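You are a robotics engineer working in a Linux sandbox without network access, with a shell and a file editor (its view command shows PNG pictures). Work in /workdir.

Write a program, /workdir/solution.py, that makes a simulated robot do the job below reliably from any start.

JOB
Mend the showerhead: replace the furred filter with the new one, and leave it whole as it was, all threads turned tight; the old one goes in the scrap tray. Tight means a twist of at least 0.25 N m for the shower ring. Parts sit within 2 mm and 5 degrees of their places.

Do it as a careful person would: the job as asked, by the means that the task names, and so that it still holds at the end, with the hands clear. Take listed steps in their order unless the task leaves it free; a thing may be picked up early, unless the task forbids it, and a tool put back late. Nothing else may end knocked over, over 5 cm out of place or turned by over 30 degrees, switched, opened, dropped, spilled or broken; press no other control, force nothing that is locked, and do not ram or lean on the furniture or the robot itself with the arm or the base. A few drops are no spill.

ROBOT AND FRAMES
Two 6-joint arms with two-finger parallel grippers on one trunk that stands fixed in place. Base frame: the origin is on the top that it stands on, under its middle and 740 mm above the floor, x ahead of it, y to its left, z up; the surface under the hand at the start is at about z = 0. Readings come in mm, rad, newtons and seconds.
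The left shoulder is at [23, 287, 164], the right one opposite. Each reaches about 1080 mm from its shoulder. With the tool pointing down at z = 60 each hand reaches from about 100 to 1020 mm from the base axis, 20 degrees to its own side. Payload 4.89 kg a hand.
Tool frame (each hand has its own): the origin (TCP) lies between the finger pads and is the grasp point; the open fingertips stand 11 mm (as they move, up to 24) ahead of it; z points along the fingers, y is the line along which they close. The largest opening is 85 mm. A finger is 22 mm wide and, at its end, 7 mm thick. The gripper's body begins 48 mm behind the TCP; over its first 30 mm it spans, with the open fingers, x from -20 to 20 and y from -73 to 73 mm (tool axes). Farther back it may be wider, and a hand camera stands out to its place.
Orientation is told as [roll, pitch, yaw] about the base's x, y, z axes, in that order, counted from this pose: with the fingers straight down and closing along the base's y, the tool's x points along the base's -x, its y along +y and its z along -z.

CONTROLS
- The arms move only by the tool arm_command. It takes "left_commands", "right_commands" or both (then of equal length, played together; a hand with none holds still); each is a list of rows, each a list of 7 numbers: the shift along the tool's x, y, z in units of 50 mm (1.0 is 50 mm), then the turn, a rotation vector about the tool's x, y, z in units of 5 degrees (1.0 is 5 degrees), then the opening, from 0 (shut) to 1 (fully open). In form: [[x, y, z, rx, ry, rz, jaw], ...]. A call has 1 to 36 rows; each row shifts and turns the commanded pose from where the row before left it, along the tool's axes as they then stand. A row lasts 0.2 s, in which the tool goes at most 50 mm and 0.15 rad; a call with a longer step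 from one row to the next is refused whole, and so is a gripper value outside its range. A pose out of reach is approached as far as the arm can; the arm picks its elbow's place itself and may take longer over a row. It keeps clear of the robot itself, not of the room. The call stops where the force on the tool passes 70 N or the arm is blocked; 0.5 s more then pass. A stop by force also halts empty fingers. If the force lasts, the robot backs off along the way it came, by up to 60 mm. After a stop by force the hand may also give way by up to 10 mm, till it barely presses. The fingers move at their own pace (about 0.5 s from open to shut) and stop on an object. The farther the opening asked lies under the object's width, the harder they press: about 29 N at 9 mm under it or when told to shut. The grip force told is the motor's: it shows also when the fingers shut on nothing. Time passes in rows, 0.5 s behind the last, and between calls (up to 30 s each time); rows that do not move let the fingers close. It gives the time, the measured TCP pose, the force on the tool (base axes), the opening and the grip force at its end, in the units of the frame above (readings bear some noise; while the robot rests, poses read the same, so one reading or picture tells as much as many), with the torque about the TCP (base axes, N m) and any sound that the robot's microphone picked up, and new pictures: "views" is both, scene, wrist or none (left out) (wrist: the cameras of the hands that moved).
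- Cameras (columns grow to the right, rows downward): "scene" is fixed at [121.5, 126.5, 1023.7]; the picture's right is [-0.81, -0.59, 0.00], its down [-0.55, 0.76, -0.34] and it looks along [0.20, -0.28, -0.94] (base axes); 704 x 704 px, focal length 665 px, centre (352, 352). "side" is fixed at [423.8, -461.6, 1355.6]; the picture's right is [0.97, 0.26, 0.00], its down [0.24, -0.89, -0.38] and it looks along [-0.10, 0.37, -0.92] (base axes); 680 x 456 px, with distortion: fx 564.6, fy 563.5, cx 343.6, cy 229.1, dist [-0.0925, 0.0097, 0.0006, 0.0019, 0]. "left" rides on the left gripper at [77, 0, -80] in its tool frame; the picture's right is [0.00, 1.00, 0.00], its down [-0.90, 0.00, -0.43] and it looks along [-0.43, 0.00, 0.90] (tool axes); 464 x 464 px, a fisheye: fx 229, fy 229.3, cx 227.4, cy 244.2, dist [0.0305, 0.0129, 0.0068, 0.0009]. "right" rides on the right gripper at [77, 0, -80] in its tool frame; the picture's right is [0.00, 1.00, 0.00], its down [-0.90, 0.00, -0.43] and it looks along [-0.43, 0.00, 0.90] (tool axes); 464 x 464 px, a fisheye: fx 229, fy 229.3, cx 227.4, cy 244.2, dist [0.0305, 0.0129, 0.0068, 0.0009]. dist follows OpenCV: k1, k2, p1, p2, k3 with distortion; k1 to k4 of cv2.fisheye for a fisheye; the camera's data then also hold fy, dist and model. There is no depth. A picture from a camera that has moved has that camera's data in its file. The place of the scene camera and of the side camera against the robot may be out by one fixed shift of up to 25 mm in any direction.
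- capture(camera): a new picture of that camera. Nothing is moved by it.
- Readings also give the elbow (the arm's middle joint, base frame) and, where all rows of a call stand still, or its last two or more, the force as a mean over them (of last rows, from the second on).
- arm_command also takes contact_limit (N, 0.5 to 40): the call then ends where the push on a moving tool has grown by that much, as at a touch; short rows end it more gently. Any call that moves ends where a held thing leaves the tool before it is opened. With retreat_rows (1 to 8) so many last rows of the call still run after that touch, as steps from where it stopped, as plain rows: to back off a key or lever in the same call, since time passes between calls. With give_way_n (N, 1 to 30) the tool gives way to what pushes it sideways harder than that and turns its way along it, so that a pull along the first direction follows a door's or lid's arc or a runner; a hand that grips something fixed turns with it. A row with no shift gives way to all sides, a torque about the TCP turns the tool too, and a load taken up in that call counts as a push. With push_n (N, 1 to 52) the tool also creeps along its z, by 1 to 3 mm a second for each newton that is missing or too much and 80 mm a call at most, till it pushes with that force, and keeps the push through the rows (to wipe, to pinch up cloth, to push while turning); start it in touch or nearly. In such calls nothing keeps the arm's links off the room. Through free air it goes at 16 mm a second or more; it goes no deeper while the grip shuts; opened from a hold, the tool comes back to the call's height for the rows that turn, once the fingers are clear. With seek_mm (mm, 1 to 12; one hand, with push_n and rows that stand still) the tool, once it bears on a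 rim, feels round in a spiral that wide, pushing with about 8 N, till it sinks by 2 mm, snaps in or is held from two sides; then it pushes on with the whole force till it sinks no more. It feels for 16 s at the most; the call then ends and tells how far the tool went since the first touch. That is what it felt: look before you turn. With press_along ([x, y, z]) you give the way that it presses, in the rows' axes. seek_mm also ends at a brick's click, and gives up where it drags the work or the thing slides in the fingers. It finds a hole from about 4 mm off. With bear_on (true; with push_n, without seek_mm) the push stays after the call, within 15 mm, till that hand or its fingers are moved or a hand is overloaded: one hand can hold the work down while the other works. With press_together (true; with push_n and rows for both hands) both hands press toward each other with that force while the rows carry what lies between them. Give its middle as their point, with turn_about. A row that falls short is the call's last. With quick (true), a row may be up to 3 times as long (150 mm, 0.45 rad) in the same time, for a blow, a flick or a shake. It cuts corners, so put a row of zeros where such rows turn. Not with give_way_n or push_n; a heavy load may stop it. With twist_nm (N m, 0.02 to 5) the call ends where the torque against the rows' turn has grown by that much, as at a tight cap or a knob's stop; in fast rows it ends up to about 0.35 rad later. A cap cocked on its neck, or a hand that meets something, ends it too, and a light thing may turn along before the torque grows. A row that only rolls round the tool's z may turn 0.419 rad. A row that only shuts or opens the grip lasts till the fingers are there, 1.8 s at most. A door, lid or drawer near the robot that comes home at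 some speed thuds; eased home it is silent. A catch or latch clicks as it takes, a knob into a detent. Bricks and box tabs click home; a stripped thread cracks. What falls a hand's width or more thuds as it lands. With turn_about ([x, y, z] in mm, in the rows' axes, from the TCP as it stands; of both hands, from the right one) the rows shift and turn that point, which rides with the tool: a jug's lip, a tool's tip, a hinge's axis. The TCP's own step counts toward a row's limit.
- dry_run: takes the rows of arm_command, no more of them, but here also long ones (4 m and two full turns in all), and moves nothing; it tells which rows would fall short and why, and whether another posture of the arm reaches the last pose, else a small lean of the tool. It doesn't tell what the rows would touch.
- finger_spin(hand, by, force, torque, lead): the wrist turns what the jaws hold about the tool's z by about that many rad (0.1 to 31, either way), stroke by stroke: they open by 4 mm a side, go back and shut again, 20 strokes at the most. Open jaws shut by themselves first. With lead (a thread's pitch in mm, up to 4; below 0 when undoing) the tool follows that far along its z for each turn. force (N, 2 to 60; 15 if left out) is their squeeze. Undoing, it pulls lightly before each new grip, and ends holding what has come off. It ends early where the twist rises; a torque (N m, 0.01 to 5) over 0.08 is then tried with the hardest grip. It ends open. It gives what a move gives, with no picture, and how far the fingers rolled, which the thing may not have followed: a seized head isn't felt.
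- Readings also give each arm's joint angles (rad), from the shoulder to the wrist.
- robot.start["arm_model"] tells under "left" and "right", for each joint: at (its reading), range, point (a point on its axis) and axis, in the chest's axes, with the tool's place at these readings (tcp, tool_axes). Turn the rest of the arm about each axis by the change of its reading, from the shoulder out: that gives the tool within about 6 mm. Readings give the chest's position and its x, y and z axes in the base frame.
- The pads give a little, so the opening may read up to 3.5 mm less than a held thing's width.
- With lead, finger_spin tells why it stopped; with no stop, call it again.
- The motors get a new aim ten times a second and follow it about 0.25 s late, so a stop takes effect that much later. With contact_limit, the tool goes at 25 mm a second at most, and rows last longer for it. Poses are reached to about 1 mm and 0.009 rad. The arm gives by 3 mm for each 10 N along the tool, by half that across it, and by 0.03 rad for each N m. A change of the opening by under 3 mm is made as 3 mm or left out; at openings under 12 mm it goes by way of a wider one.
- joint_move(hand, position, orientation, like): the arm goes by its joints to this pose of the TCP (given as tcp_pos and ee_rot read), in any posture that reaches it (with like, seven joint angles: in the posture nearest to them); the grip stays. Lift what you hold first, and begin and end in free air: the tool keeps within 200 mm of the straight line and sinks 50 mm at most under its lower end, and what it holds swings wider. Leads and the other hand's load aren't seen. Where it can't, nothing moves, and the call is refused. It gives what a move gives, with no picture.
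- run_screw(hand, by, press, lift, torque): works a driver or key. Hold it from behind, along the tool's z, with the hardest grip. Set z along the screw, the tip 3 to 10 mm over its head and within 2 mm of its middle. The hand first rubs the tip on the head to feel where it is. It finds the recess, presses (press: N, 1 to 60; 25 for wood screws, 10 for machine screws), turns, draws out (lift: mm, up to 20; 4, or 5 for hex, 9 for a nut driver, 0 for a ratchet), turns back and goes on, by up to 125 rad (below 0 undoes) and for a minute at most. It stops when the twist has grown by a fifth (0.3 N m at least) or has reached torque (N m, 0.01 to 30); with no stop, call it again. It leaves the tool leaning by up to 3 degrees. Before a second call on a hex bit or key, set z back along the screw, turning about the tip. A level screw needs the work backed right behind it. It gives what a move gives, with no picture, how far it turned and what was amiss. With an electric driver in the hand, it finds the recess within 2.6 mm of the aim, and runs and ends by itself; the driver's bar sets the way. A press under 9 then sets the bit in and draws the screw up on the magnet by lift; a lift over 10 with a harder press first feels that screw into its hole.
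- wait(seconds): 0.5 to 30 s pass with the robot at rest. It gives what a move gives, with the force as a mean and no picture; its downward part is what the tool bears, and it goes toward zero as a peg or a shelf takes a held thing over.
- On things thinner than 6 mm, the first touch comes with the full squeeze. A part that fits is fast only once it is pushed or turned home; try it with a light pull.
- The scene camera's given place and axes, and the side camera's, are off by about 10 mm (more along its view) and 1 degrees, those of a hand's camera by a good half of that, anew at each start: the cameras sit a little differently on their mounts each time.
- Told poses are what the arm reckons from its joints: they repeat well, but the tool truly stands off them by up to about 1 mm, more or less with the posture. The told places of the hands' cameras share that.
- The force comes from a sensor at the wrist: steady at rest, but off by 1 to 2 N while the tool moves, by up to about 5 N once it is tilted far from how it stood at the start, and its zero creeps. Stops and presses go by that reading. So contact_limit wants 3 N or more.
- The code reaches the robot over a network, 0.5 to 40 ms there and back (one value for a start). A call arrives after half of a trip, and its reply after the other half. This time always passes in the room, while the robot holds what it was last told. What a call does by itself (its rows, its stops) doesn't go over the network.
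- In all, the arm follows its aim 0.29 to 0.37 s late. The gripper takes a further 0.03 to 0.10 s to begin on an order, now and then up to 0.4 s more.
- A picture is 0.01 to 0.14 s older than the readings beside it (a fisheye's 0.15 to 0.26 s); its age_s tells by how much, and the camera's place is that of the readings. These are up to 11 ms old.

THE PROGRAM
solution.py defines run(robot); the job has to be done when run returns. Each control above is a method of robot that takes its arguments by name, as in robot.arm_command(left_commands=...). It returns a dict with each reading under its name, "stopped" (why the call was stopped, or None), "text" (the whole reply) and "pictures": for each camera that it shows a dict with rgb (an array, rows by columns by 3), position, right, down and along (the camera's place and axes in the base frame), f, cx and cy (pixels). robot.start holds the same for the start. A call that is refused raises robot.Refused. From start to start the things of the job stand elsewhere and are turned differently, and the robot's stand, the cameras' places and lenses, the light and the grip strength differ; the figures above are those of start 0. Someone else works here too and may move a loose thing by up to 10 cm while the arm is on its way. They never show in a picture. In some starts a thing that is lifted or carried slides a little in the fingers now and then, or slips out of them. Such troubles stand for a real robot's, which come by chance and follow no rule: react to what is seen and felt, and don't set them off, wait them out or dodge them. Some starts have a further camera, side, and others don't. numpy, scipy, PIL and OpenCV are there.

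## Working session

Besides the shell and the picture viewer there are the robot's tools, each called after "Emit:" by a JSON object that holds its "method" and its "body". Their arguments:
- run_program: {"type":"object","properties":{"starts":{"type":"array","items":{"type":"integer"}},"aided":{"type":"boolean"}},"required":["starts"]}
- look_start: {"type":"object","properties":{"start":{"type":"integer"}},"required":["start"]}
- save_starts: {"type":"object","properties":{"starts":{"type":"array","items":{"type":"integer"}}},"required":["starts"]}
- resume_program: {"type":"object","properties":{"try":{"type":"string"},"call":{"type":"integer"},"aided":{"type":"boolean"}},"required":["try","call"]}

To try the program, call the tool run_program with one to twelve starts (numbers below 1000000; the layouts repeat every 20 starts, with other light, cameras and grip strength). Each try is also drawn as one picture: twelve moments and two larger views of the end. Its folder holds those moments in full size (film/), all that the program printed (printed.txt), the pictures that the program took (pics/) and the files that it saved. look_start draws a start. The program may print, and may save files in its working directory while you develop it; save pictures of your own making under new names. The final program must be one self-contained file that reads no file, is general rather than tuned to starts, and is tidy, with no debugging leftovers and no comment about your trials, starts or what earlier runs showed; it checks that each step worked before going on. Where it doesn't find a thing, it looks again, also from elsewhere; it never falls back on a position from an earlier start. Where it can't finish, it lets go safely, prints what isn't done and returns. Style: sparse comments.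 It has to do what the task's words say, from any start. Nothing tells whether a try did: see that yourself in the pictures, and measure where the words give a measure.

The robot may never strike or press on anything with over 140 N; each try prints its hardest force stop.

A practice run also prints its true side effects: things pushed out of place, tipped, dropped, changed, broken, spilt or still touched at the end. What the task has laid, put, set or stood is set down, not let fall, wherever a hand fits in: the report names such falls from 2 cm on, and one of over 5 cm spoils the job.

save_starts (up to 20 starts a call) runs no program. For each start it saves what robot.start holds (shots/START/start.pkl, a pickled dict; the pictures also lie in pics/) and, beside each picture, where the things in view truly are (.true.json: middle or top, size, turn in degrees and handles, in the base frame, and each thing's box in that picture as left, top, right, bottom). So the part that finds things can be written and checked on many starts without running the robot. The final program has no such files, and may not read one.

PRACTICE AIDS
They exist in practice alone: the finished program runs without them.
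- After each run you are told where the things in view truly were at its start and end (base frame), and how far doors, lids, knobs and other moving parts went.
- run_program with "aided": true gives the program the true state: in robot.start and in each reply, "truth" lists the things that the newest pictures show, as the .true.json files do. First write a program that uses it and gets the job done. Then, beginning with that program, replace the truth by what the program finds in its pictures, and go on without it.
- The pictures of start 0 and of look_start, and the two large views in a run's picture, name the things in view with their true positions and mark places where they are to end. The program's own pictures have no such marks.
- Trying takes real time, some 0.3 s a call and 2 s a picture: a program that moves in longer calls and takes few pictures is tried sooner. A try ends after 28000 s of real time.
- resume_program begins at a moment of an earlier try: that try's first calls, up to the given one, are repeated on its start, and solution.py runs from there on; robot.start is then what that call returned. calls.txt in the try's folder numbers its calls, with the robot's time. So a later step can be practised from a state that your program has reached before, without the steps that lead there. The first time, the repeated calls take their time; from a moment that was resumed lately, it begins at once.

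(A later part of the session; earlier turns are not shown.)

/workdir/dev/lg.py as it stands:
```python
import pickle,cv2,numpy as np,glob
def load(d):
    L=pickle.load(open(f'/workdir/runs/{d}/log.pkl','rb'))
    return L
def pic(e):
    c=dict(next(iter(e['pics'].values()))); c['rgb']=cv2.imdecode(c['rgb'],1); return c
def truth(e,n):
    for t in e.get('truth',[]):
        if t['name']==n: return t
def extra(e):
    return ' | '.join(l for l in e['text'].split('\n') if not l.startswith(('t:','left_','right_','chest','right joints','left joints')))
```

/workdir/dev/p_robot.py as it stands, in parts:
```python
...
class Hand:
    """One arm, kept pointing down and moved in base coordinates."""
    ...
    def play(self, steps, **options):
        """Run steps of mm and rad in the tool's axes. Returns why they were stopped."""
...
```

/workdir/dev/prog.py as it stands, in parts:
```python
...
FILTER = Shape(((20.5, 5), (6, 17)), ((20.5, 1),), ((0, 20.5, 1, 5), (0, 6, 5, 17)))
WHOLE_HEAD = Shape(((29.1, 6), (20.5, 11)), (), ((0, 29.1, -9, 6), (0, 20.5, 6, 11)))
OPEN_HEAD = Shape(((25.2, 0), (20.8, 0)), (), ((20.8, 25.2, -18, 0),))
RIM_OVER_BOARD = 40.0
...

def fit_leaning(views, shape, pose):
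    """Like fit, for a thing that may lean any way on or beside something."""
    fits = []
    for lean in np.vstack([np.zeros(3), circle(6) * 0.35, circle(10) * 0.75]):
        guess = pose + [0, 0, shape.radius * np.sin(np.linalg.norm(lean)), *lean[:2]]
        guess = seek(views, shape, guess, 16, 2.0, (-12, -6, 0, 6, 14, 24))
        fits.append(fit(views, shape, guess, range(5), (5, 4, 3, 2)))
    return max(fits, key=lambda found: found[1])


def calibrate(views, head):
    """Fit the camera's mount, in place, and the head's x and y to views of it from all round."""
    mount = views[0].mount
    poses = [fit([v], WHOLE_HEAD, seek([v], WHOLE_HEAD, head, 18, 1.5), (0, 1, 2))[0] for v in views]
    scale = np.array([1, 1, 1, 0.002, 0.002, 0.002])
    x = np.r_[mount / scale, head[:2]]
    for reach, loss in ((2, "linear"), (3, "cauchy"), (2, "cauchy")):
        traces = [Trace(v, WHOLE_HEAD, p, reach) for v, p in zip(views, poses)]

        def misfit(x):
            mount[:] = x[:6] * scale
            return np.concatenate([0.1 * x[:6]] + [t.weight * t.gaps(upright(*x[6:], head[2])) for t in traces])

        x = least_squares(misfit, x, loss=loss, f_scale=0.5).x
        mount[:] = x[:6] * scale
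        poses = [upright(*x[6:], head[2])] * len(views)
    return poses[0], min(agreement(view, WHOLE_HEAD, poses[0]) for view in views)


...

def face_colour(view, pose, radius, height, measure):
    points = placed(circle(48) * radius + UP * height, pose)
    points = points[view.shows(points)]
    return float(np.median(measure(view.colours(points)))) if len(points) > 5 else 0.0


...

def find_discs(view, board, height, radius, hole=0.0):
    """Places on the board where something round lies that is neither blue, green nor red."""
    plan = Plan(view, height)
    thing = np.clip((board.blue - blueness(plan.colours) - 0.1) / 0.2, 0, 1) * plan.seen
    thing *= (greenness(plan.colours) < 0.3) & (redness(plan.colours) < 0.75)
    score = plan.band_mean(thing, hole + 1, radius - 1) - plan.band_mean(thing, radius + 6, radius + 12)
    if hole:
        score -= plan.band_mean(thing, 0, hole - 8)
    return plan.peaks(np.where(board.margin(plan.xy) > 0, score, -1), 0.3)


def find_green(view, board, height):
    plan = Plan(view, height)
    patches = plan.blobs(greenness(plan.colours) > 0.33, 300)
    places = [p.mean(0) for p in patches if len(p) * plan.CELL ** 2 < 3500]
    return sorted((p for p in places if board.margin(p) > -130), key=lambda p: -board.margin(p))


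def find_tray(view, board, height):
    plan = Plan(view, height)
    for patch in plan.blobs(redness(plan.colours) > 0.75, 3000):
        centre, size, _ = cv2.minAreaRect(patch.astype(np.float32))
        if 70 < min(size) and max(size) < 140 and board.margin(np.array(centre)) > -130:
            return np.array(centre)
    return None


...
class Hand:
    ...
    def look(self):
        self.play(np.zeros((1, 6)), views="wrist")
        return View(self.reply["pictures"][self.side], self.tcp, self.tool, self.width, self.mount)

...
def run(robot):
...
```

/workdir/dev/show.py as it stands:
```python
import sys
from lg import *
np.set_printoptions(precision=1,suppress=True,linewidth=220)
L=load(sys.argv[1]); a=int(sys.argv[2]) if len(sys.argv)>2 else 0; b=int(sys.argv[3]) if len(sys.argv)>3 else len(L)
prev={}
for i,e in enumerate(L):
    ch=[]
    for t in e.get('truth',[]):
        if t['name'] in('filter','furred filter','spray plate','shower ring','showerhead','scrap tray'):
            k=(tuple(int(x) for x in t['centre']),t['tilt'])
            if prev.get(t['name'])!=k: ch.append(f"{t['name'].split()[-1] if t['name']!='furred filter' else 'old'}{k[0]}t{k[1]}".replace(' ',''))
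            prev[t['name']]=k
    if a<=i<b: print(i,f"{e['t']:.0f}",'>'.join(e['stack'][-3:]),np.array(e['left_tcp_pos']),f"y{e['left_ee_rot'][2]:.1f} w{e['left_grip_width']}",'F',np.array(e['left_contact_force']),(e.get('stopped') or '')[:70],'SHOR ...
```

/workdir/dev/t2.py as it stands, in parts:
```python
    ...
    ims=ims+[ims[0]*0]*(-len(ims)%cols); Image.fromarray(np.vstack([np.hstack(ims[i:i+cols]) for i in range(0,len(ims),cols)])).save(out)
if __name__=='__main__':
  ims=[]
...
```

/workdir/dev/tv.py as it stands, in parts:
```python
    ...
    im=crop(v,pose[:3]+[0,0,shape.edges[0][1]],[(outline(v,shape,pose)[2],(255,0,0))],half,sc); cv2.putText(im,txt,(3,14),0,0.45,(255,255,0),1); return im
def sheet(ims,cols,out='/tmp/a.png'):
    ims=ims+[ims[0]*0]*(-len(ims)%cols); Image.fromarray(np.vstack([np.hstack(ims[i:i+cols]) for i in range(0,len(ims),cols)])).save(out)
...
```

```bash
cd /workdir/dev && python3 show.py 009_start38 36 150 | grep -v "settle>move" | cut -c1-175
```

```text
36 127 set_down>release>rise [ 378.5 -129.9  104.2] y1.7 w71.9 F [-0.2 -0.4 -0.2]    
37 128 examine>hover>rise [ 378.4 -130.1  105.5] y1.7 w71.9 F [ 0.1  0.  -0.3]    
38 131 examine>hover>move [300.1 -29.1 105.8] y0.0 w59.1 F [0.3 0.1 0. ]    
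39 132 examine>hover>look [300.2 -29.2 105.7] y0.0 w59.1 F [ 0.2 -0.1  0. ]    
40 133 bring>pick>move [300.2 -29.3 105.7] y0.0 w59.1 F [ 0.2  0.3 -0.2]    
42 136 bring>pick>lower [299.7 -30.   78.3] y0.0 w59.1 F [0.  0.2 0.1]    
43 138 pick>clasp>fingers [299.7 -30.   78.5] y0.0 w40.9 F [0.  0.5 0.8]    
44 140 park>carry>rise [299.8 -29.9 102.4] y0.0 w40.9 F [-0.1  0.2 -0.4]    plate(300,-30,79)t0
45 141 park>carry>move [299.8 -29.9 102.4] y0.0 w40.9 F [ 0.2  0.2 -0.4]    
46 142 park>carry>move [ 310.9 -100.3  102.4] y0.0 w40.9 F [ 0.3  0.7 -0.5]    plate(311,-100,79)t0
47 143 park>carry>move [ 311.1 -100.4   82.8] y0.0 w40.9 F [0.  0.6 0. ]    plate(311,-100,59)t0
48 145 park>carry>move [ 330.8 -226.9   82.3] y0.0 w40.9 F [ 0.2  0.5 -0.4]    plate(331,-227,59)t0
49 147 park>set_down>lower [ 330.6 -226.8   58.7] y0.0 w40.9 F [ 0.2  0.4 -0.4]    plate(331,-227,35)t0
50 150 park>set_down>lower [ 330.6 -226.7   44.7] y0.0 w40.9 F [-0.1 -0.1  1. ] stopped in row 10 (left hand): the force on the tool changed by as muc   plate(331,-227,21)t0
51 151 set_down>release>fingers [ 330.6 -226.7   44.7] y0.0 w55.4 F [-0.3  0.4  0. ]    
52 154 set_down>release>rise [ 330.2 -226.7  105.2] y0.0 w55.4 F [-0.2  0.6 -0.3]    
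53 156 examine>hover>move [300.8 -29.3 104.8] y0.0 w29.7 F [ 0.2 -0.3  0.3]    
54 157 examine>hover>look [300.7 -29.6 104.7] y0.0 w29.7 F [ 0.4 -0.3  0.2]    old(300,-30,43)t0
55 158 bring>pick>move [300.7 -29.6 104.8] y0.0 w29.7 F [ 0.3 -0.4  0. ]    
56 160 bring>pick>fingers [300.7 -29.6 104.7] y-0.0 w15.5 F [ 0.2 -0.4  0. ]    
60 166 bring>pick>lower [299.5 -29.2  70.4] y-0.0 w15.5 F [0.4 0.1 0.3] stopped in row 10 (left hand): the force on the tool changed by as muc   
61 167 pick>clasp>fingers [299.5 -29.2  70.4] y-0.0 w11.9 F [0.5 0.1 0.1]    old(300,-29,43)t0
62 169 discard>carry>rise [299.5 -28.9  94.2] y-0.0 w11.9 F [ 0.2  0.5 -0.2]    old(300,-29,67)t0
63 170 discard>carry>move [299.6 -29.   94.3] y-0.0 w11.9 F [ 0.2  0.7 -0.2]    
64 173 discard>carry>move [425.5 230.3  93.6] y-0.0 w11.9 F [-0.4 -0.3 -0.4]    old(425,230,66)t0
65 174 bring>discard>look [425.3 230.2  93.6] y-0.0 w11.9 F [-0.2 -0.3 -0.5]    
66 175 discard>carry>move [425.  230.   86.1] y-0.0 w11.9 F [0.4 0.3 0.1]    old(425,230,59)t0
67 176 discard>carry>move [381.9 240.2  85.7] y-0.0 w11.9 F [0.7 0.6 0.1]    old(382,240,58)t0
68 178 discard>set_down>lower [382.1 241.1  66.7] y-0.0 w11.9 F [0.3 0.6 0.1]    old(382,241,39)t0
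69 180 discard>set_down>lower [381.7 240.7  52.1] y-0.0 w11.9 F [0.3 0.9 0.9] stopped in row 10 (left hand): the force on the tool changed by as muc   old(382,241,25)t0
70 182 set_down>release>fingers [381.7 240.7  52.1] y-0.0 w26.4 F [0.3 0.8 0.2]    
71 185 set_down>release>rise [381.5 240.7 104.8] y-0.0 w26.4 F [ 0.1  0.7 -0.4]    
72 185 examine>hover>rise [381.5 240.6 105.6] y-0.0 w26.4 F [ 0.2  0.6 -0.7]    
73 189 examine>hover>move [199.  -47.1 105.4] y0.5 w30.4 F [ 1.1  0.9 -0.4]    
74 190 examine>hover>look [199.3 -46.8 105.4] y0.5 w30.4 F [ 0.4  0.7 -0.1]    
75 193 examine>hover>move [198.6 -46.1 104.9] y-1.0 w30.4 F [ 0.2  0.7 -0.3]    
76 194 examine>hover>look [198.5 -46.1 104.9] y-1.0 w30.4 F [ 0.2  0.5 -0.4]    
77 196 examine>hover>rise [198.6 -46.1 104.9] y-1.0 w30.4 F [ 0.1  0.2 -0.4]    
78 199 examine>hover>move [197.1 -37.8 106.1] y0.5 w30.4 F [ 0.2  0.  -0.2]    
79 200 examine>hover>look [197.2 -37.8 106. ] y0.5 w30.4 F [ 0.3  0.2 -0.1]    
80 203 examine>hover>move [197.2 -37.9 104.2] y-1.0 w30.4 F [-0.1  0.2 -0.2]    
81 204 examine>hover>look [197.2 -37.8 104.1] y-1.0 w30.4 F [-0.1 -0.2 -0.1]    
82 208 bring>pick>move [197.3 -38.  104. ] y0.5 w30.4 F [0.3 0.  0.3]    
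84 212 bring>pick>lower [197.3 -37.8  48.3] y0.5 w30.4 F [0.5 1.  0.1]    
85 214 pick>clasp>fingers [197.3 -37.8  48.3] y0.5 w11.6 F [0.1 1.  0.3]    
86 216 insert>carry>rise [197.  -37.6  94.2] y0.5 w11.6 F [ 0.4  0.2 -0.6]    filter(197,-38,67)t0
87 217 insert>carry>move [197.1 -37.8  94.3] y0.5 w11.6 F [ 0.2  0.2 -0.5]    filter(197,-38,67)t1
88 220 insert>carry>move [362.8   7.3  95.1] y0.5 w11.6 F [ 0.   0.3 -0.3]    filter(363,7,67)t1
89 221 bring>insert>look [362.5   7.2  95. ] y0.5 w11.6 F [ 0.1  0.6 -0.2]    filter(362,7,67)t1
90 222 insert>carry>move [362.6   7.2  95. ] y0.5 w11.6 F [-0.1  0.3 -0.1]    filter(362,7,67)t0
91 223 insert>carry>move [299.4 -29.8  94.7] y0.5 w11.6 F [ 0.4  0.6 -0.5]    filter(299,-30,67)t0
95 230 bring>insert>lower [300.2 -29.4  70.5] y0.5 w11.6 F [0.2 0.3 0.8] stopped in row 19 (left hand): the force on the tool changed by as muc   filter(300,-29,43)t0
96 232 insert>release>fingers [300.2 -29.4  70.4] y0.5 w15.5 F [0.2 0.4 0.2]    
97 233 insert>release>rise [300.  -29.2 105.5] y0.5 w15.5 F [ 0.3  0.1 -0.6]    
98 234 insert>hover>move [299.8 -29.2 104.3] y0.5 w29.7 F [ 0.4  0.3 -0.6]    
99 235 insert>hover>look [299.8 -29.2 104.3] y0.5 w29.7 F [ 0.3  0.3 -0.5]    
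100 236 examine>hover>rise [299.9 -29.1 105.4] y0.5 w29.7 F [ 0.6 -0.2 -0.7]    
101 238 examine>hover>move [ 330.8 -227.1  104.8] y0.0 w58.7 F [ 0.3  0.3 -0.5]    
102 239 examine>hover>look [ 330.8 -227.1  105.1] y0.0 w58.7 F [ 0.1  0.3 -0.1]    
103 240 bring>pick>move [ 330.8 -227.1  105.1] y0.0 w58.7 F [ 0.   0.3 -0.2]    
105 244 bring>pick>lower [ 330.9 -226.8   45. ] y0.0 w58.7 F [ 0.4  0.4 -0.1]    
106 246 pick>clasp>fingers [ 330.9 -226.8   44.9] y0.0 w28.7 F [ 0.4  0.4 -0.1]    
107 248 let_go>release>fingers [ 330.9 -226.8   44.9] y0.0 w54.8 F [0.5 0.2 0. ]    
108 250 let_go>release>rise [ 331.5 -226.3  105.6] y0.0 w54.8 F [ 0.5  0.5 -0.6]    
109 251 examine>hover>move [ 330.8 -227.4  104.5] y0.0 w58.7 F [ 0.3  0.6 -0.2]    
110 252 examine>hover>look [ 330.8 -227.3  104.5] y0.0 w58.7 F [ 0.3  0.6 -0.2]    
111 253 locate>overview>rise [ 330.7 -227.3  105.4] y0.0 w58.7 F [0.2 0.6 0. ]    
112 256 locate>overview>move [299.9   1.4 299.4] y0.0 w85.1 F [ 0.4 -0.4 -0.2]    
113 257 locate>overview>look [299.7   1.3 299.2] y0.0 w85.1 F [ 0.2 -0.3 -0.3]    
114 260 examine>hover>move [ 335.3 -283.7  105. ] y-0.0 w59.1 F [ 0.1  0.5 -0.2]    
115 261 examine>hover>look [ 335.3 -283.5  104.9] y-0.0 w59.1 F [ 0.1  0.4 -0.3]    
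116 262 examine>hover>rise [ 335.3 -283.5  104.9] y-0.0 w59.1 F [ 0.   0.4 -0.3]    
117 263 examine>hover>move [ 339.  -290.   104.8] y0.0 w59.1 F [0.1 0.6 0.1]    
118 264 examine>hover>look [ 339.  -290.1  105. ] y0.0 w59.1 F [0.1 0.7 0.1]    
119 265 bring>pick>move [ 339.  -290.1  105. ] y0.0 w59.1 F [0.  0.7 0.2]    
121 270 bring>pick>lower [ 337.8 -290.3   44.9] y0.0 w59.1 F [0.1 0.7 0.3]    
122 271 pick>clasp>fingers [ 337.8 -290.5   45.1] y-0.0 w39.9 F [-1.   0.5  2.5]    
123 273 insert>carry>rise [ 337.9 -290.3   82.9] y-0.0 w39.9 F [ 0.9  0.5 -0.5]    plate(338,-290,59)t0
124 274 insert>carry>move [ 337.9 -290.3   82.7] y-0.0 w39.9 F [ 1.   0.6 -0.6]    plate(338,-290,58)t0
125 278 insert>carry>move [372.1 -29.8  84.4] y-0.0 w39.9 F [ 0.1  0.4 -0.2]    plate(373,-30,60)t1
126 278 bring>insert>look [371.9 -30.1  84.3] y-0.0 w39.9 F [ 0.3  0.2 -0.2]    
127 280 insert>carry>rise [372.2 -30.1  90.8] y-0.0 w39.9 F [ 0.3  0.3 -1.1]    plate(373,-30,67)t1
128 280 insert>carry>move [372.1 -29.9  91.3] y-0.0 w39.9 F [ 0.6  0.5 -0.5]    plate(373,-30,67)t0
129 282 insert>carry>move [299.  -29.2  91.9] y-0.0 w39.9 F [ 0.8  0.3 -0.5]    plate(300,-29,67)t0
133 287 bring>insert>lower [299.5 -29.8  79.3] y-0.0 w39.9 F [0.4 0.4 0.4] stopped in row 11 (left hand): the force on the tool changed by as muc   plate(300,-30,55)t0
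134 289 insert>release>fingers [299.5 -29.8  79.3] y-0.0 w55.1 F [ 0.1  0.4 -0.1]    
135 290 insert>release>rise [299.6 -29.6 105.1] y-0.0 w55.1 F [ 0.1  0.6 -0.8]    
136 292 insert>hover>move [299.7 -29.6 105. ] y-0.0 w59.1 F [ 0.2  0.3 -0.9]    
137 293 insert>hover>look [299.7 -29.6 105. ] y-0.0 w59.1 F [ 0.   0.5 -0.9]    
138 294 examine>hover>rise [299.7 -29.6 105. ] y-0.0 w59.1 F [-0.1  0.4 -0.7]    
139 295 examine>hover>move [ 378.7 -129.8  104.1] y-0.0 w76.6 F [ 0.3  0.6 -0.3]    
140 296 examine>hover>look [ 378.7 -129.5  104.1] y-0.0 w75.9 F [ 0.4  0.7 -0.4]    
141 297 bring>pick>move [ 378.7 -129.4  104.1] y0.0 w75.9 F [ 0.2  0.4 -0.1]    
145 304 bring>pick>lower [ 378.9 -130.    34. ] y0.0 w75.9 F [-0.1  0.2 -0.1]    
146 305 pick>clasp>fingers [ 378.9 -130.    34.1] y0.0 w57.1 F [-0.4  0.7  0.8]    
147 307 insert>carry>rise [ 378.8 -130.    71.9] y0.0 w57.1 F [ 0.   0.4 -0.6]    ring(379,-130,57)t0
148 308 insert>carry>move [ 378.8 -129.9   71.8] y0.0 w57.1 F [ 0.3  0.2 -0.9]    ring(378,-130,57)t1
149 310 insert>carry>move [373.2 -29.1  71.8] y0.0 w57.1 F [ 0.2  0.1 -0.5]    ring(373,-29,57)t0
```

```bash
cd /workdir/dev && cat > replay.py <<'E'
"""python3 replay.py RUN [from to] [module]: re-run the program on logged replies, printing vision results."""
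import sys, importlib, numpy as np, cv2
from lg import *
np.set_printoptions(precision=2,suppress=True,linewidth=200)
class End(BaseException): pass
class Fake:
    class Refused(Exception): pass
    def __init__(s,L,stop): s.L,s.i,s.stop=L,0,stop; s.start=s.get()
    def get(s):
        e=dict(s.L[s.i]); e['pictures']={k:{**v,'rgb':cv2.imdecode(v['rgb'],1)} for k,v in e['pics'].items()}; return e
    def __getattr__(s,n):
        def f(**kw):
            s.i+=1
            if s.i>=min(len(s.L),s.stop): raise End
            e=s.L[s.i]
            assert e['call']==n and kw.get('views')==e['kw'].get('views'),(s.i,n,e['call'],e['stack'])
            return s.get()
        return f
def replay(run,a=0,b=10**6,mod='prog',names=('fit_leaning','nozzles','face_colour','find_tray','find_discs','find_green','calibrate','fit')):
    P=importlib.import_module(mod); L=load(run); R=Fake(L,b); depth=[0]; rec=[]; jobs=[]
    shapes={id(getattr(P,n)):n for n in ('RING','PLATE','FILTER','WHOLE_HEAD','OPEN_HEAD')}
    def wrap(n):
        g=getattr(P,n); g=getattr(g,'orig',g)
        def f(*x,**k):
            depth[0]+=1
            try: r=g(*x,**k)
            finally: depth[0]-=1
            if depth[0]==0:
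                who=sys._getframe(1).f_code.co_name; rec.append((R.i,who,n,x,r))
                if R.i>=a: print('  ',R.i,who,n,shapes.get(id(x[1]),'') if len(x)>1 else '',(r[0],round(float(r[1]),2)) if isinstance(r,tuple) else np.array(r) if r is not None else None)
            return r
        f.orig=g; setattr(P,n,f)
    for n in names: wrap(n)
    J=getattr(P.Job,'orig',P.Job)
    def mk(r): jobs.append(J(r)); return jobs[0]
    mk.orig=J; P.Job=mk
    try: P.run(R)
    except End: pass
    return P,L,rec,jobs[0]
if __name__=='__main__':
    replay(sys.argv[1],int(sys.argv[2]) if len(sys.argv)>2 else 0,int(sys.argv[3]) if len(sys.argv)>3 else 10**6,*sys.argv[4:5])
E
cat > pics.py <<'E'
import sys
from lg import *
from PIL import Image
L=load(sys.argv[1]); ims=[]
for i in map(int,sys.argv[2:]):
    im=pic(L[i])['rgb'].copy(); cv2.putText(im,f"{i} {L[i]['stack'][-2]}",(5,20),0,0.6,(255,255,0),2); ims.append(im)
c=min(3,len(ims)); ims+=[ims[0]*0]*(-len(ims)%c)
Image.fromarray(np.vstack([np.hstack(ims[i:i+c]) for i in range(0,len(ims),c)])).save('/tmp/a.png')
E
cp prog.py v1.py; python3 replay.py 009_start38 95 175 v1; python3 pics.py 009_start38 99 102 110 113 115 150; python3 -c "
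from lg import *
L=load('009_start38')
for i in range(96,124): print(i,truth(L[i],'spray plate') and truth(L[i],'spray plate')['centre'],end='; ')"
```

```text
   99 sight_head fit OPEN_HEAD (array([299.84, -29.34,  52.  ,   0.  ,   0.  ]), 0.81)
   99 looks_like face_colour  0.6267244815826416
   102 examine fit PLATE (array([ 330.81, -226.66,   12.  ,    0.  ,    0.  ]), 0.67)
   102 is_plate nozzles  0.35837227726445053
Trying again: the spray plate wasn't caught.
   110 examine fit PLATE (array([ 324.92, -244.54,   12.  ,    0.  ,    0.  ]), 0.26)
   110 candidates find_discs  [[ 334.92 -286.66]
 [ 298.92  -66.16]
 [ 301.92  -30.16]
 [ 327.42   13.34]]
   113 candidates find_discs  [[ 378.62  236.43]
 [ 336.62 -282.57]
 [ 506.12  282.93]
 [ 504.62 -293.07]]
   115 examine fit PLATE (array([ 338.55, -290.3 ,   12.  ,    0.  ,    0.  ]), 0.61)
   115 is_plate nozzles  0.3282207628405026
   118 examine fit PLATE (array([ 338.21, -290.26,   12.  ,    0.  ,    0.  ]), 0.61)
   118 is_plate nozzles  0.24628549447927015
   126 check_hold fit PLATE (array([372.35, -30.08,  51.2 ,   0.  ,   0.  ]), 0.7)
   126 sight_head fit OPEN_HEAD (array([299.66, -29.4 ,  52.  ,   0.  ,   0.  ]), 0.81)
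   137 sight_head fit PLATE (array([300.35, -29.62,  46.  ,   0.  ,   0.  ]), 0.72)
   137 is_plate nozzles  0.22848715125513544
   137 is_plate nozzles  0.22848715125513544
   140 examine fit RING (array([ 378.82, -129.88,   12.  ,    0.  ,    0.  ]), 0.91)
   150 check_hold fit RING (array([372.35, -29.04,  49.7 ,   0.  ,   0.  ]), 0.78)
   150 sight_head fit PLATE (array([300.64, -29.7 ,  46.  ,   0.  ,   0.  ]), 0.39)
   150 sight_head fit PLATE (array([300.64, -29.7 ,  46.  ,   0.  ,   0.  ]), 0.39)
Trying again: the head wasn't seen.
   160 examine fit RING (array([ 379.24, -129.79,   12.  ,    0.  ,    0.  ]), 0.85)
   168 check_hold fit RING (array([372.54, -29.66,  50.2 ,   0.  ,   0.  ]), 0.78)
   168 sight_head fit PLATE (array([300.54, -29.61,  46.  ,   0.  ,   0.  ]), 0.42)
   168 is_plate nozzles  0.5449998387518484
96 [331.0, -227.0, 21.0]; 97 [331.0, -227.0, 21.0]; 98 [331.0, -227.0, 21.0]; 99 [331.0, -227.0, 21.0]; 100 [331.0, -227.0, 21.0]; 101 [331.0, -227.0, 21.0]; 102 [331.0, -227.0, 21.0]; 103 [331.0, -227.0, 21.0]; 104 [338.0, -290.0, 21.0]; 105 [338.0, -290.0, 21.0]; 106 [338.0, -290.0, 21.0]; 107 [338.0, -290.0, 21.0]; 108 [338.0, -290.0, 21.0]; 109 [338.0, -290.0, 21.0]; 110 [338.0, -290.0, 21.0]; 111 [338.0, -290.0, 21.0]; 112 [338.0, -290.0, 21.0]; 113 [338.0, -290.0, 21.0]; 114 [338.0, -290.0, 21.0]; 115 [338.0, -290.0, 21.0]; 116 [338.0, -290.0, 21.0]; 117 [338.0, -290.0, 21.0]; 118 [338.0, -290.0, 21.0]; 119 [338.0, -290.0, 21.0]; 120 [338.0, -290.0, 21.0]; 121 [338.0, -290.0, 21.0]; 122 [338.0, -290.0, 21.0]; 123 [338.0, -290.0, 59.0]; 
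```

View /tmp/a.png

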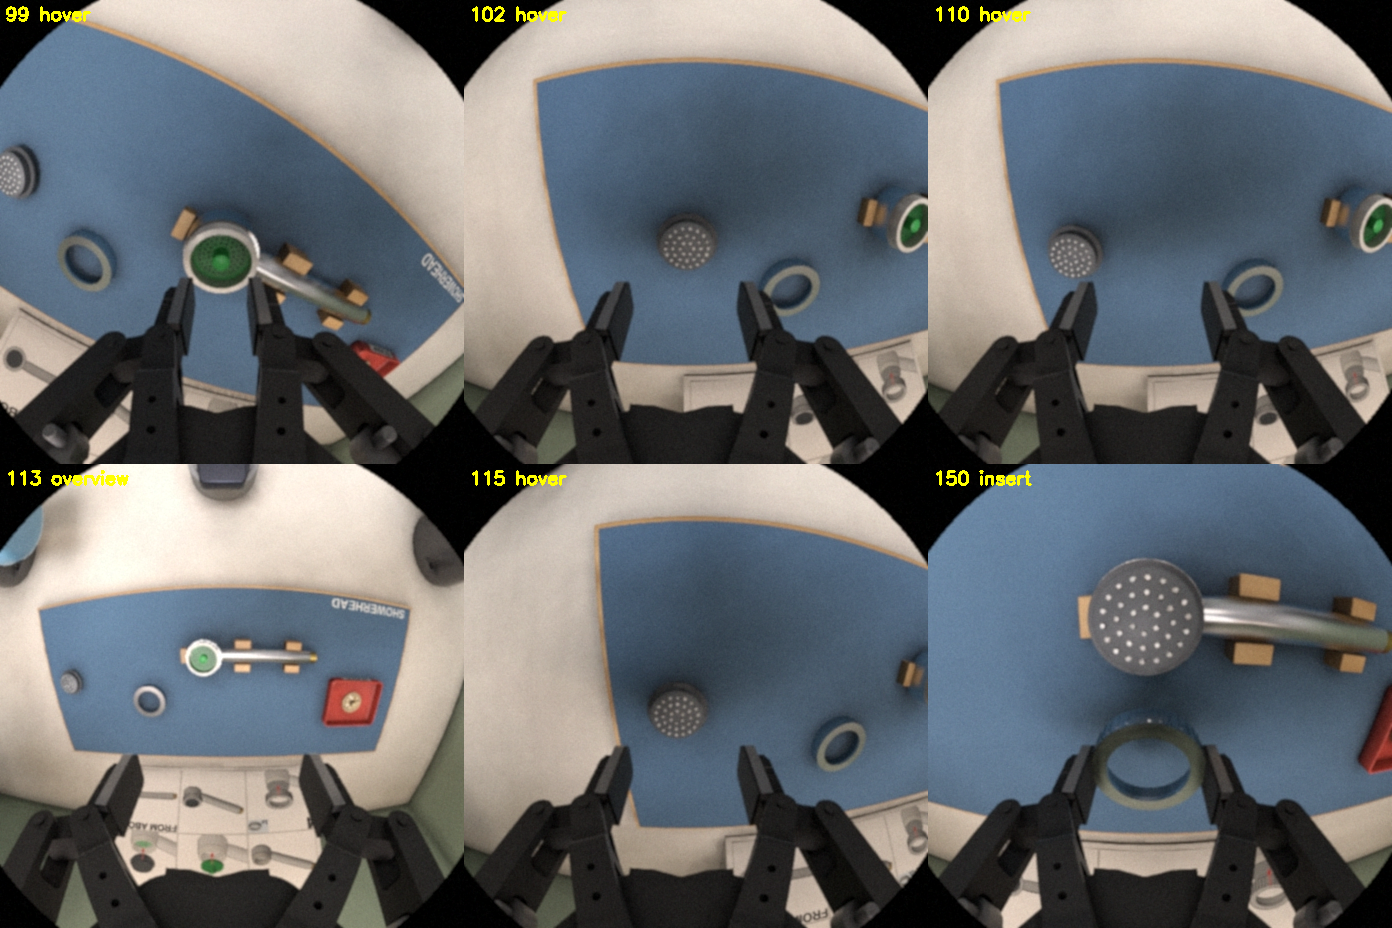

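```bash
cd /workdir/dev && python3 -c "
from lg import *
for s in [0,2,3,4,5,6,7,8,9,10]:
    L=load(f'006_start{s}'); i=[k for k,e in enumerate(L) if e['tag']=='ring2_touch'][-1]
    print(s,truth(L[i],'shower ring')['centre'],truth(L[i],'shower ring')['tilt'],L[i+1].get('fingers rolled'),(L[i+1]['stopped'] or '')[:30],truth(L[i+1],'shower ring')['centre'],truth(L[i+1],'shower ring')['yaw'])
"; sed -n 138,143p ../runs/009_start28/calls.txt | cut -c1-200
cat > ex.py <<'E'


def tr(h, tag=''):
    T = {t['name']: t for t in h.reply.get('truth', [])}
    g = lambda n: (T[n]['centre'], T[n]['tilt'], T[n]['yaw']) if n in T else None
    print(tag, h.tcp, round(h.yaw, 2), h.width, 'F', h.reply['left_contact_force'], 'M', h.reply['left_moment'], 'ring', g('shower ring'), 'plate', g('spray plate'), (h.reply['stopped'] or '')[:150], h.reply.get('fingers rolled', ''), h.reply.get('sound', ''))
E
cat > e6.py <<'E'


def run(robot):
    h = Hand(robot, 'left'); h.jaw = 45.5; tr(h, 'start')
    for k in range(3):
        h.play(np.tile([0, 0, 0, 0, 0, -0.1], (5, 1)), push_n=5); tr(h, 'back')
        h.play(np.tile([0, 0, 0, 0, 0, 0.1], (5, 1)), push_n=5); tr(h, 'forth')
E
cat p_vision.py p_robot.py ex.py e6.py > ../solution.py
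```

```text
0 [302.0, -77.0, 58.0] 9 17.628  [300.0, -77.0, 51.0] -5.0
2 [299.0, -78.0, 59.0] 0 14.504 the twist at the wrist rose to [300.0, -76.0, 50.0] 161.0
3 [300.0, -80.0, 59.0] 0 14.504 the twist at the wrist rose to [300.0, -80.0, 50.0] 155.0
4 [252.0, 23.0, 59.0] 2 17.453  [250.0, 22.0, 50.0] 6.0
5 [300.0, -82.0, 60.0] 0 14.992 the twist at the wrist rose to [299.0, -80.0, 50.0] 146.0
6 [300.0, -80.0, 62.0] 3 17.802  [299.0, -80.0, 51.0] -21.0
7 [300.0, -80.0, 59.0] 0 14.504 the twist at the wrist rose to [299.0, -80.0, 50.0] 158.0
8 [249.0, -76.0, 59.0] 0 14.521 the twist at the wrist rose to [250.0, -76.0, 50.0] 155.0
9 [300.0, -31.0, 54.0] 0 12.619 the twist at the wrist rose to [300.0, -30.0, 50.0] -91.0
10 [299.0, -78.0, 60.0] 0 14.696 the twist at the wrist rose to [299.0, -77.0, 50.0] 148.0
138 276.7 s arm_command
139 280.8 s arm_command
140 281.6 s arm_command
141 282.5 s arm_command
142 283.3 s arm_command
143 284.2 s arm_command
```

Emit:
{"method": "resume_program", "body": {"try": "009_start28", "call": 139, "aided": true}}

```text
start 28: the program ran to its end; ended at 291 s after 6 calls; force stops 0; side effects: sh bezel is still touched; picture: runs/012_start28/film.png
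truly, at the start (base frame, mm): filter middle [182.0, -72.0, 21.0], turned -57.0 degrees; spray plate middle [250.0, -80.0, 55.0], turned -90.0 degrees; shower ring middle [250.0, -80.0, 50.0], turned -90.0 degrees; scrap top [330.0, 190.0, 16.0], turned -90.0 degrees; showerhead leaflet middle [596.0, -129.0, 133.0], turned -89.0 degrees; scrap tray middle [330.0, 190.0, 23.0], turned -90.0 degrees; blue work board middle [300.0, -50.0, 16.0], turned -90.0 degrees; showerhead middle [250.0, -4.0, 32.0], turned -90.0 degrees
truly, at the end (base frame, mm): filter middle [250.0, -80.0, 43.0], turned -56.0 degrees; spray plate middle [250.0, -81.0, 55.0], turned -90.0 degrees; shower ring middle [249.0, -81.0, 54.0], turned 14.0 degrees; furred filter middle [331.0, 190.0, 25.0], turned -90.0 degrees; scrap top [330.0, 190.0, 16.0], turned -90.0 degrees; showerhead middle [250.0, -4.0, 32.0], turned -90.0 degrees; blue work board middle [300.0, -50.0, 16.0], turned -90.0 degrees; scrap tray middle [330.0, 190.0, 23.0], turned -90.0 degrees; showerhead leaflet middle [596.0, -129.0, 133.0], turned -89.0 degrees; letter flap of flat 7 middle [212.0, -646.0, 300.0], turned to -0.0 degrees (shut 0.0, open 80.0); letter box door of flat 7 middle [212.0, -646.0, 267.0], turned to 0.0 degrees (shut 0.0, open 88.0); letter box door of flat 5 middle [212.0, -646.0, 392.0], turned to 0.0 degrees (shut 0.0, open 88.0)
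truly, parts that move: letter flap of flat 7 turns from 0 (shut) to 80 (open) degrees: -0 at the start, -0 to -0 on the way, -0 at the end; letter box door of flat 7 turns from 0 (shut) to 88 (open) degrees: 0 at the start, 0 to 0 on the way, 0 at the end; letter box door of flat 5 turns from 0 (shut) to 88 (open) degrees: 0 at the start, 0 to 0 on the way, 0 at the end
start [249.6 -80.6  73.4] -0.0 56.4 F [0.6, -0.2, 0.4] M [0.06, 0.07, 0.02] ring ([250.0, -81.0, 59.0], 1, 13.0) plate ([250.0, -81.0, 55.0], 0, -90.0) stopped in row 18 (left hand): the force on the tool changed by as much as was asked; the commanded pose now lies on the row's line, as far along as t  
back [249.8 -79.8  71.2] 0.5 56.4 F [-0.4, -0.2, -0.7] M [0.06, -0.07, 0.01] ring ([250.0, -80.0, 57.0], 0, 42.0) plate ([250.0, -81.0, 55.0], 0, -90.0)   
forth [249.3 -80.2  68.4] 0.0 56.4 F [-3.7, 2.3, 3.7] M [0.06, 0.05, 0.05] ring ([249.0, -80.0, 54.0], 0, 14.0) plate ([249.0, -81.0, 55.0], 0, -90.0)   
back [249.4 -80.5  68.5] 0.5 56.4 F [-1.6, 1.7, 4.6] M [0.02, -0.09, -0.01] ring ([250.0, -81.0, 54.0], 0, 42.0) plate ([249.0, -81.0, 55.0], 0, -90.0)   
forth [249.4 -80.2  68.4] -0.0 56.4 F [-2.8, -0.7, 2.5] M [0.12, 0.08, 0.05] ring ([249.0, -81.0, 54.0], 0, 14.0) plate ([250.0, -81.0, 55.0], 0, -90.0)   
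back [249.5 -80.6  68.5] 0.5 56.4 F [-1.7, 0.5, 5.1] M [0.12, -0.03, 0.0] ring ([250.0, -81.0, 54.0], 0, 42.0) plate ([249.0, -81.0, 55.0], 0, -90.0)   
forth [249.3 -80.3  68.4] -0.0 56.4 F [-0.6, 0.5, 4.8] M [0.2, 0.08, 0.05] ring ([249.0, -81.0, 54.0], 0, 14.0) plate ([250.0, -81.0, 55.0], 0, -90.0)
```

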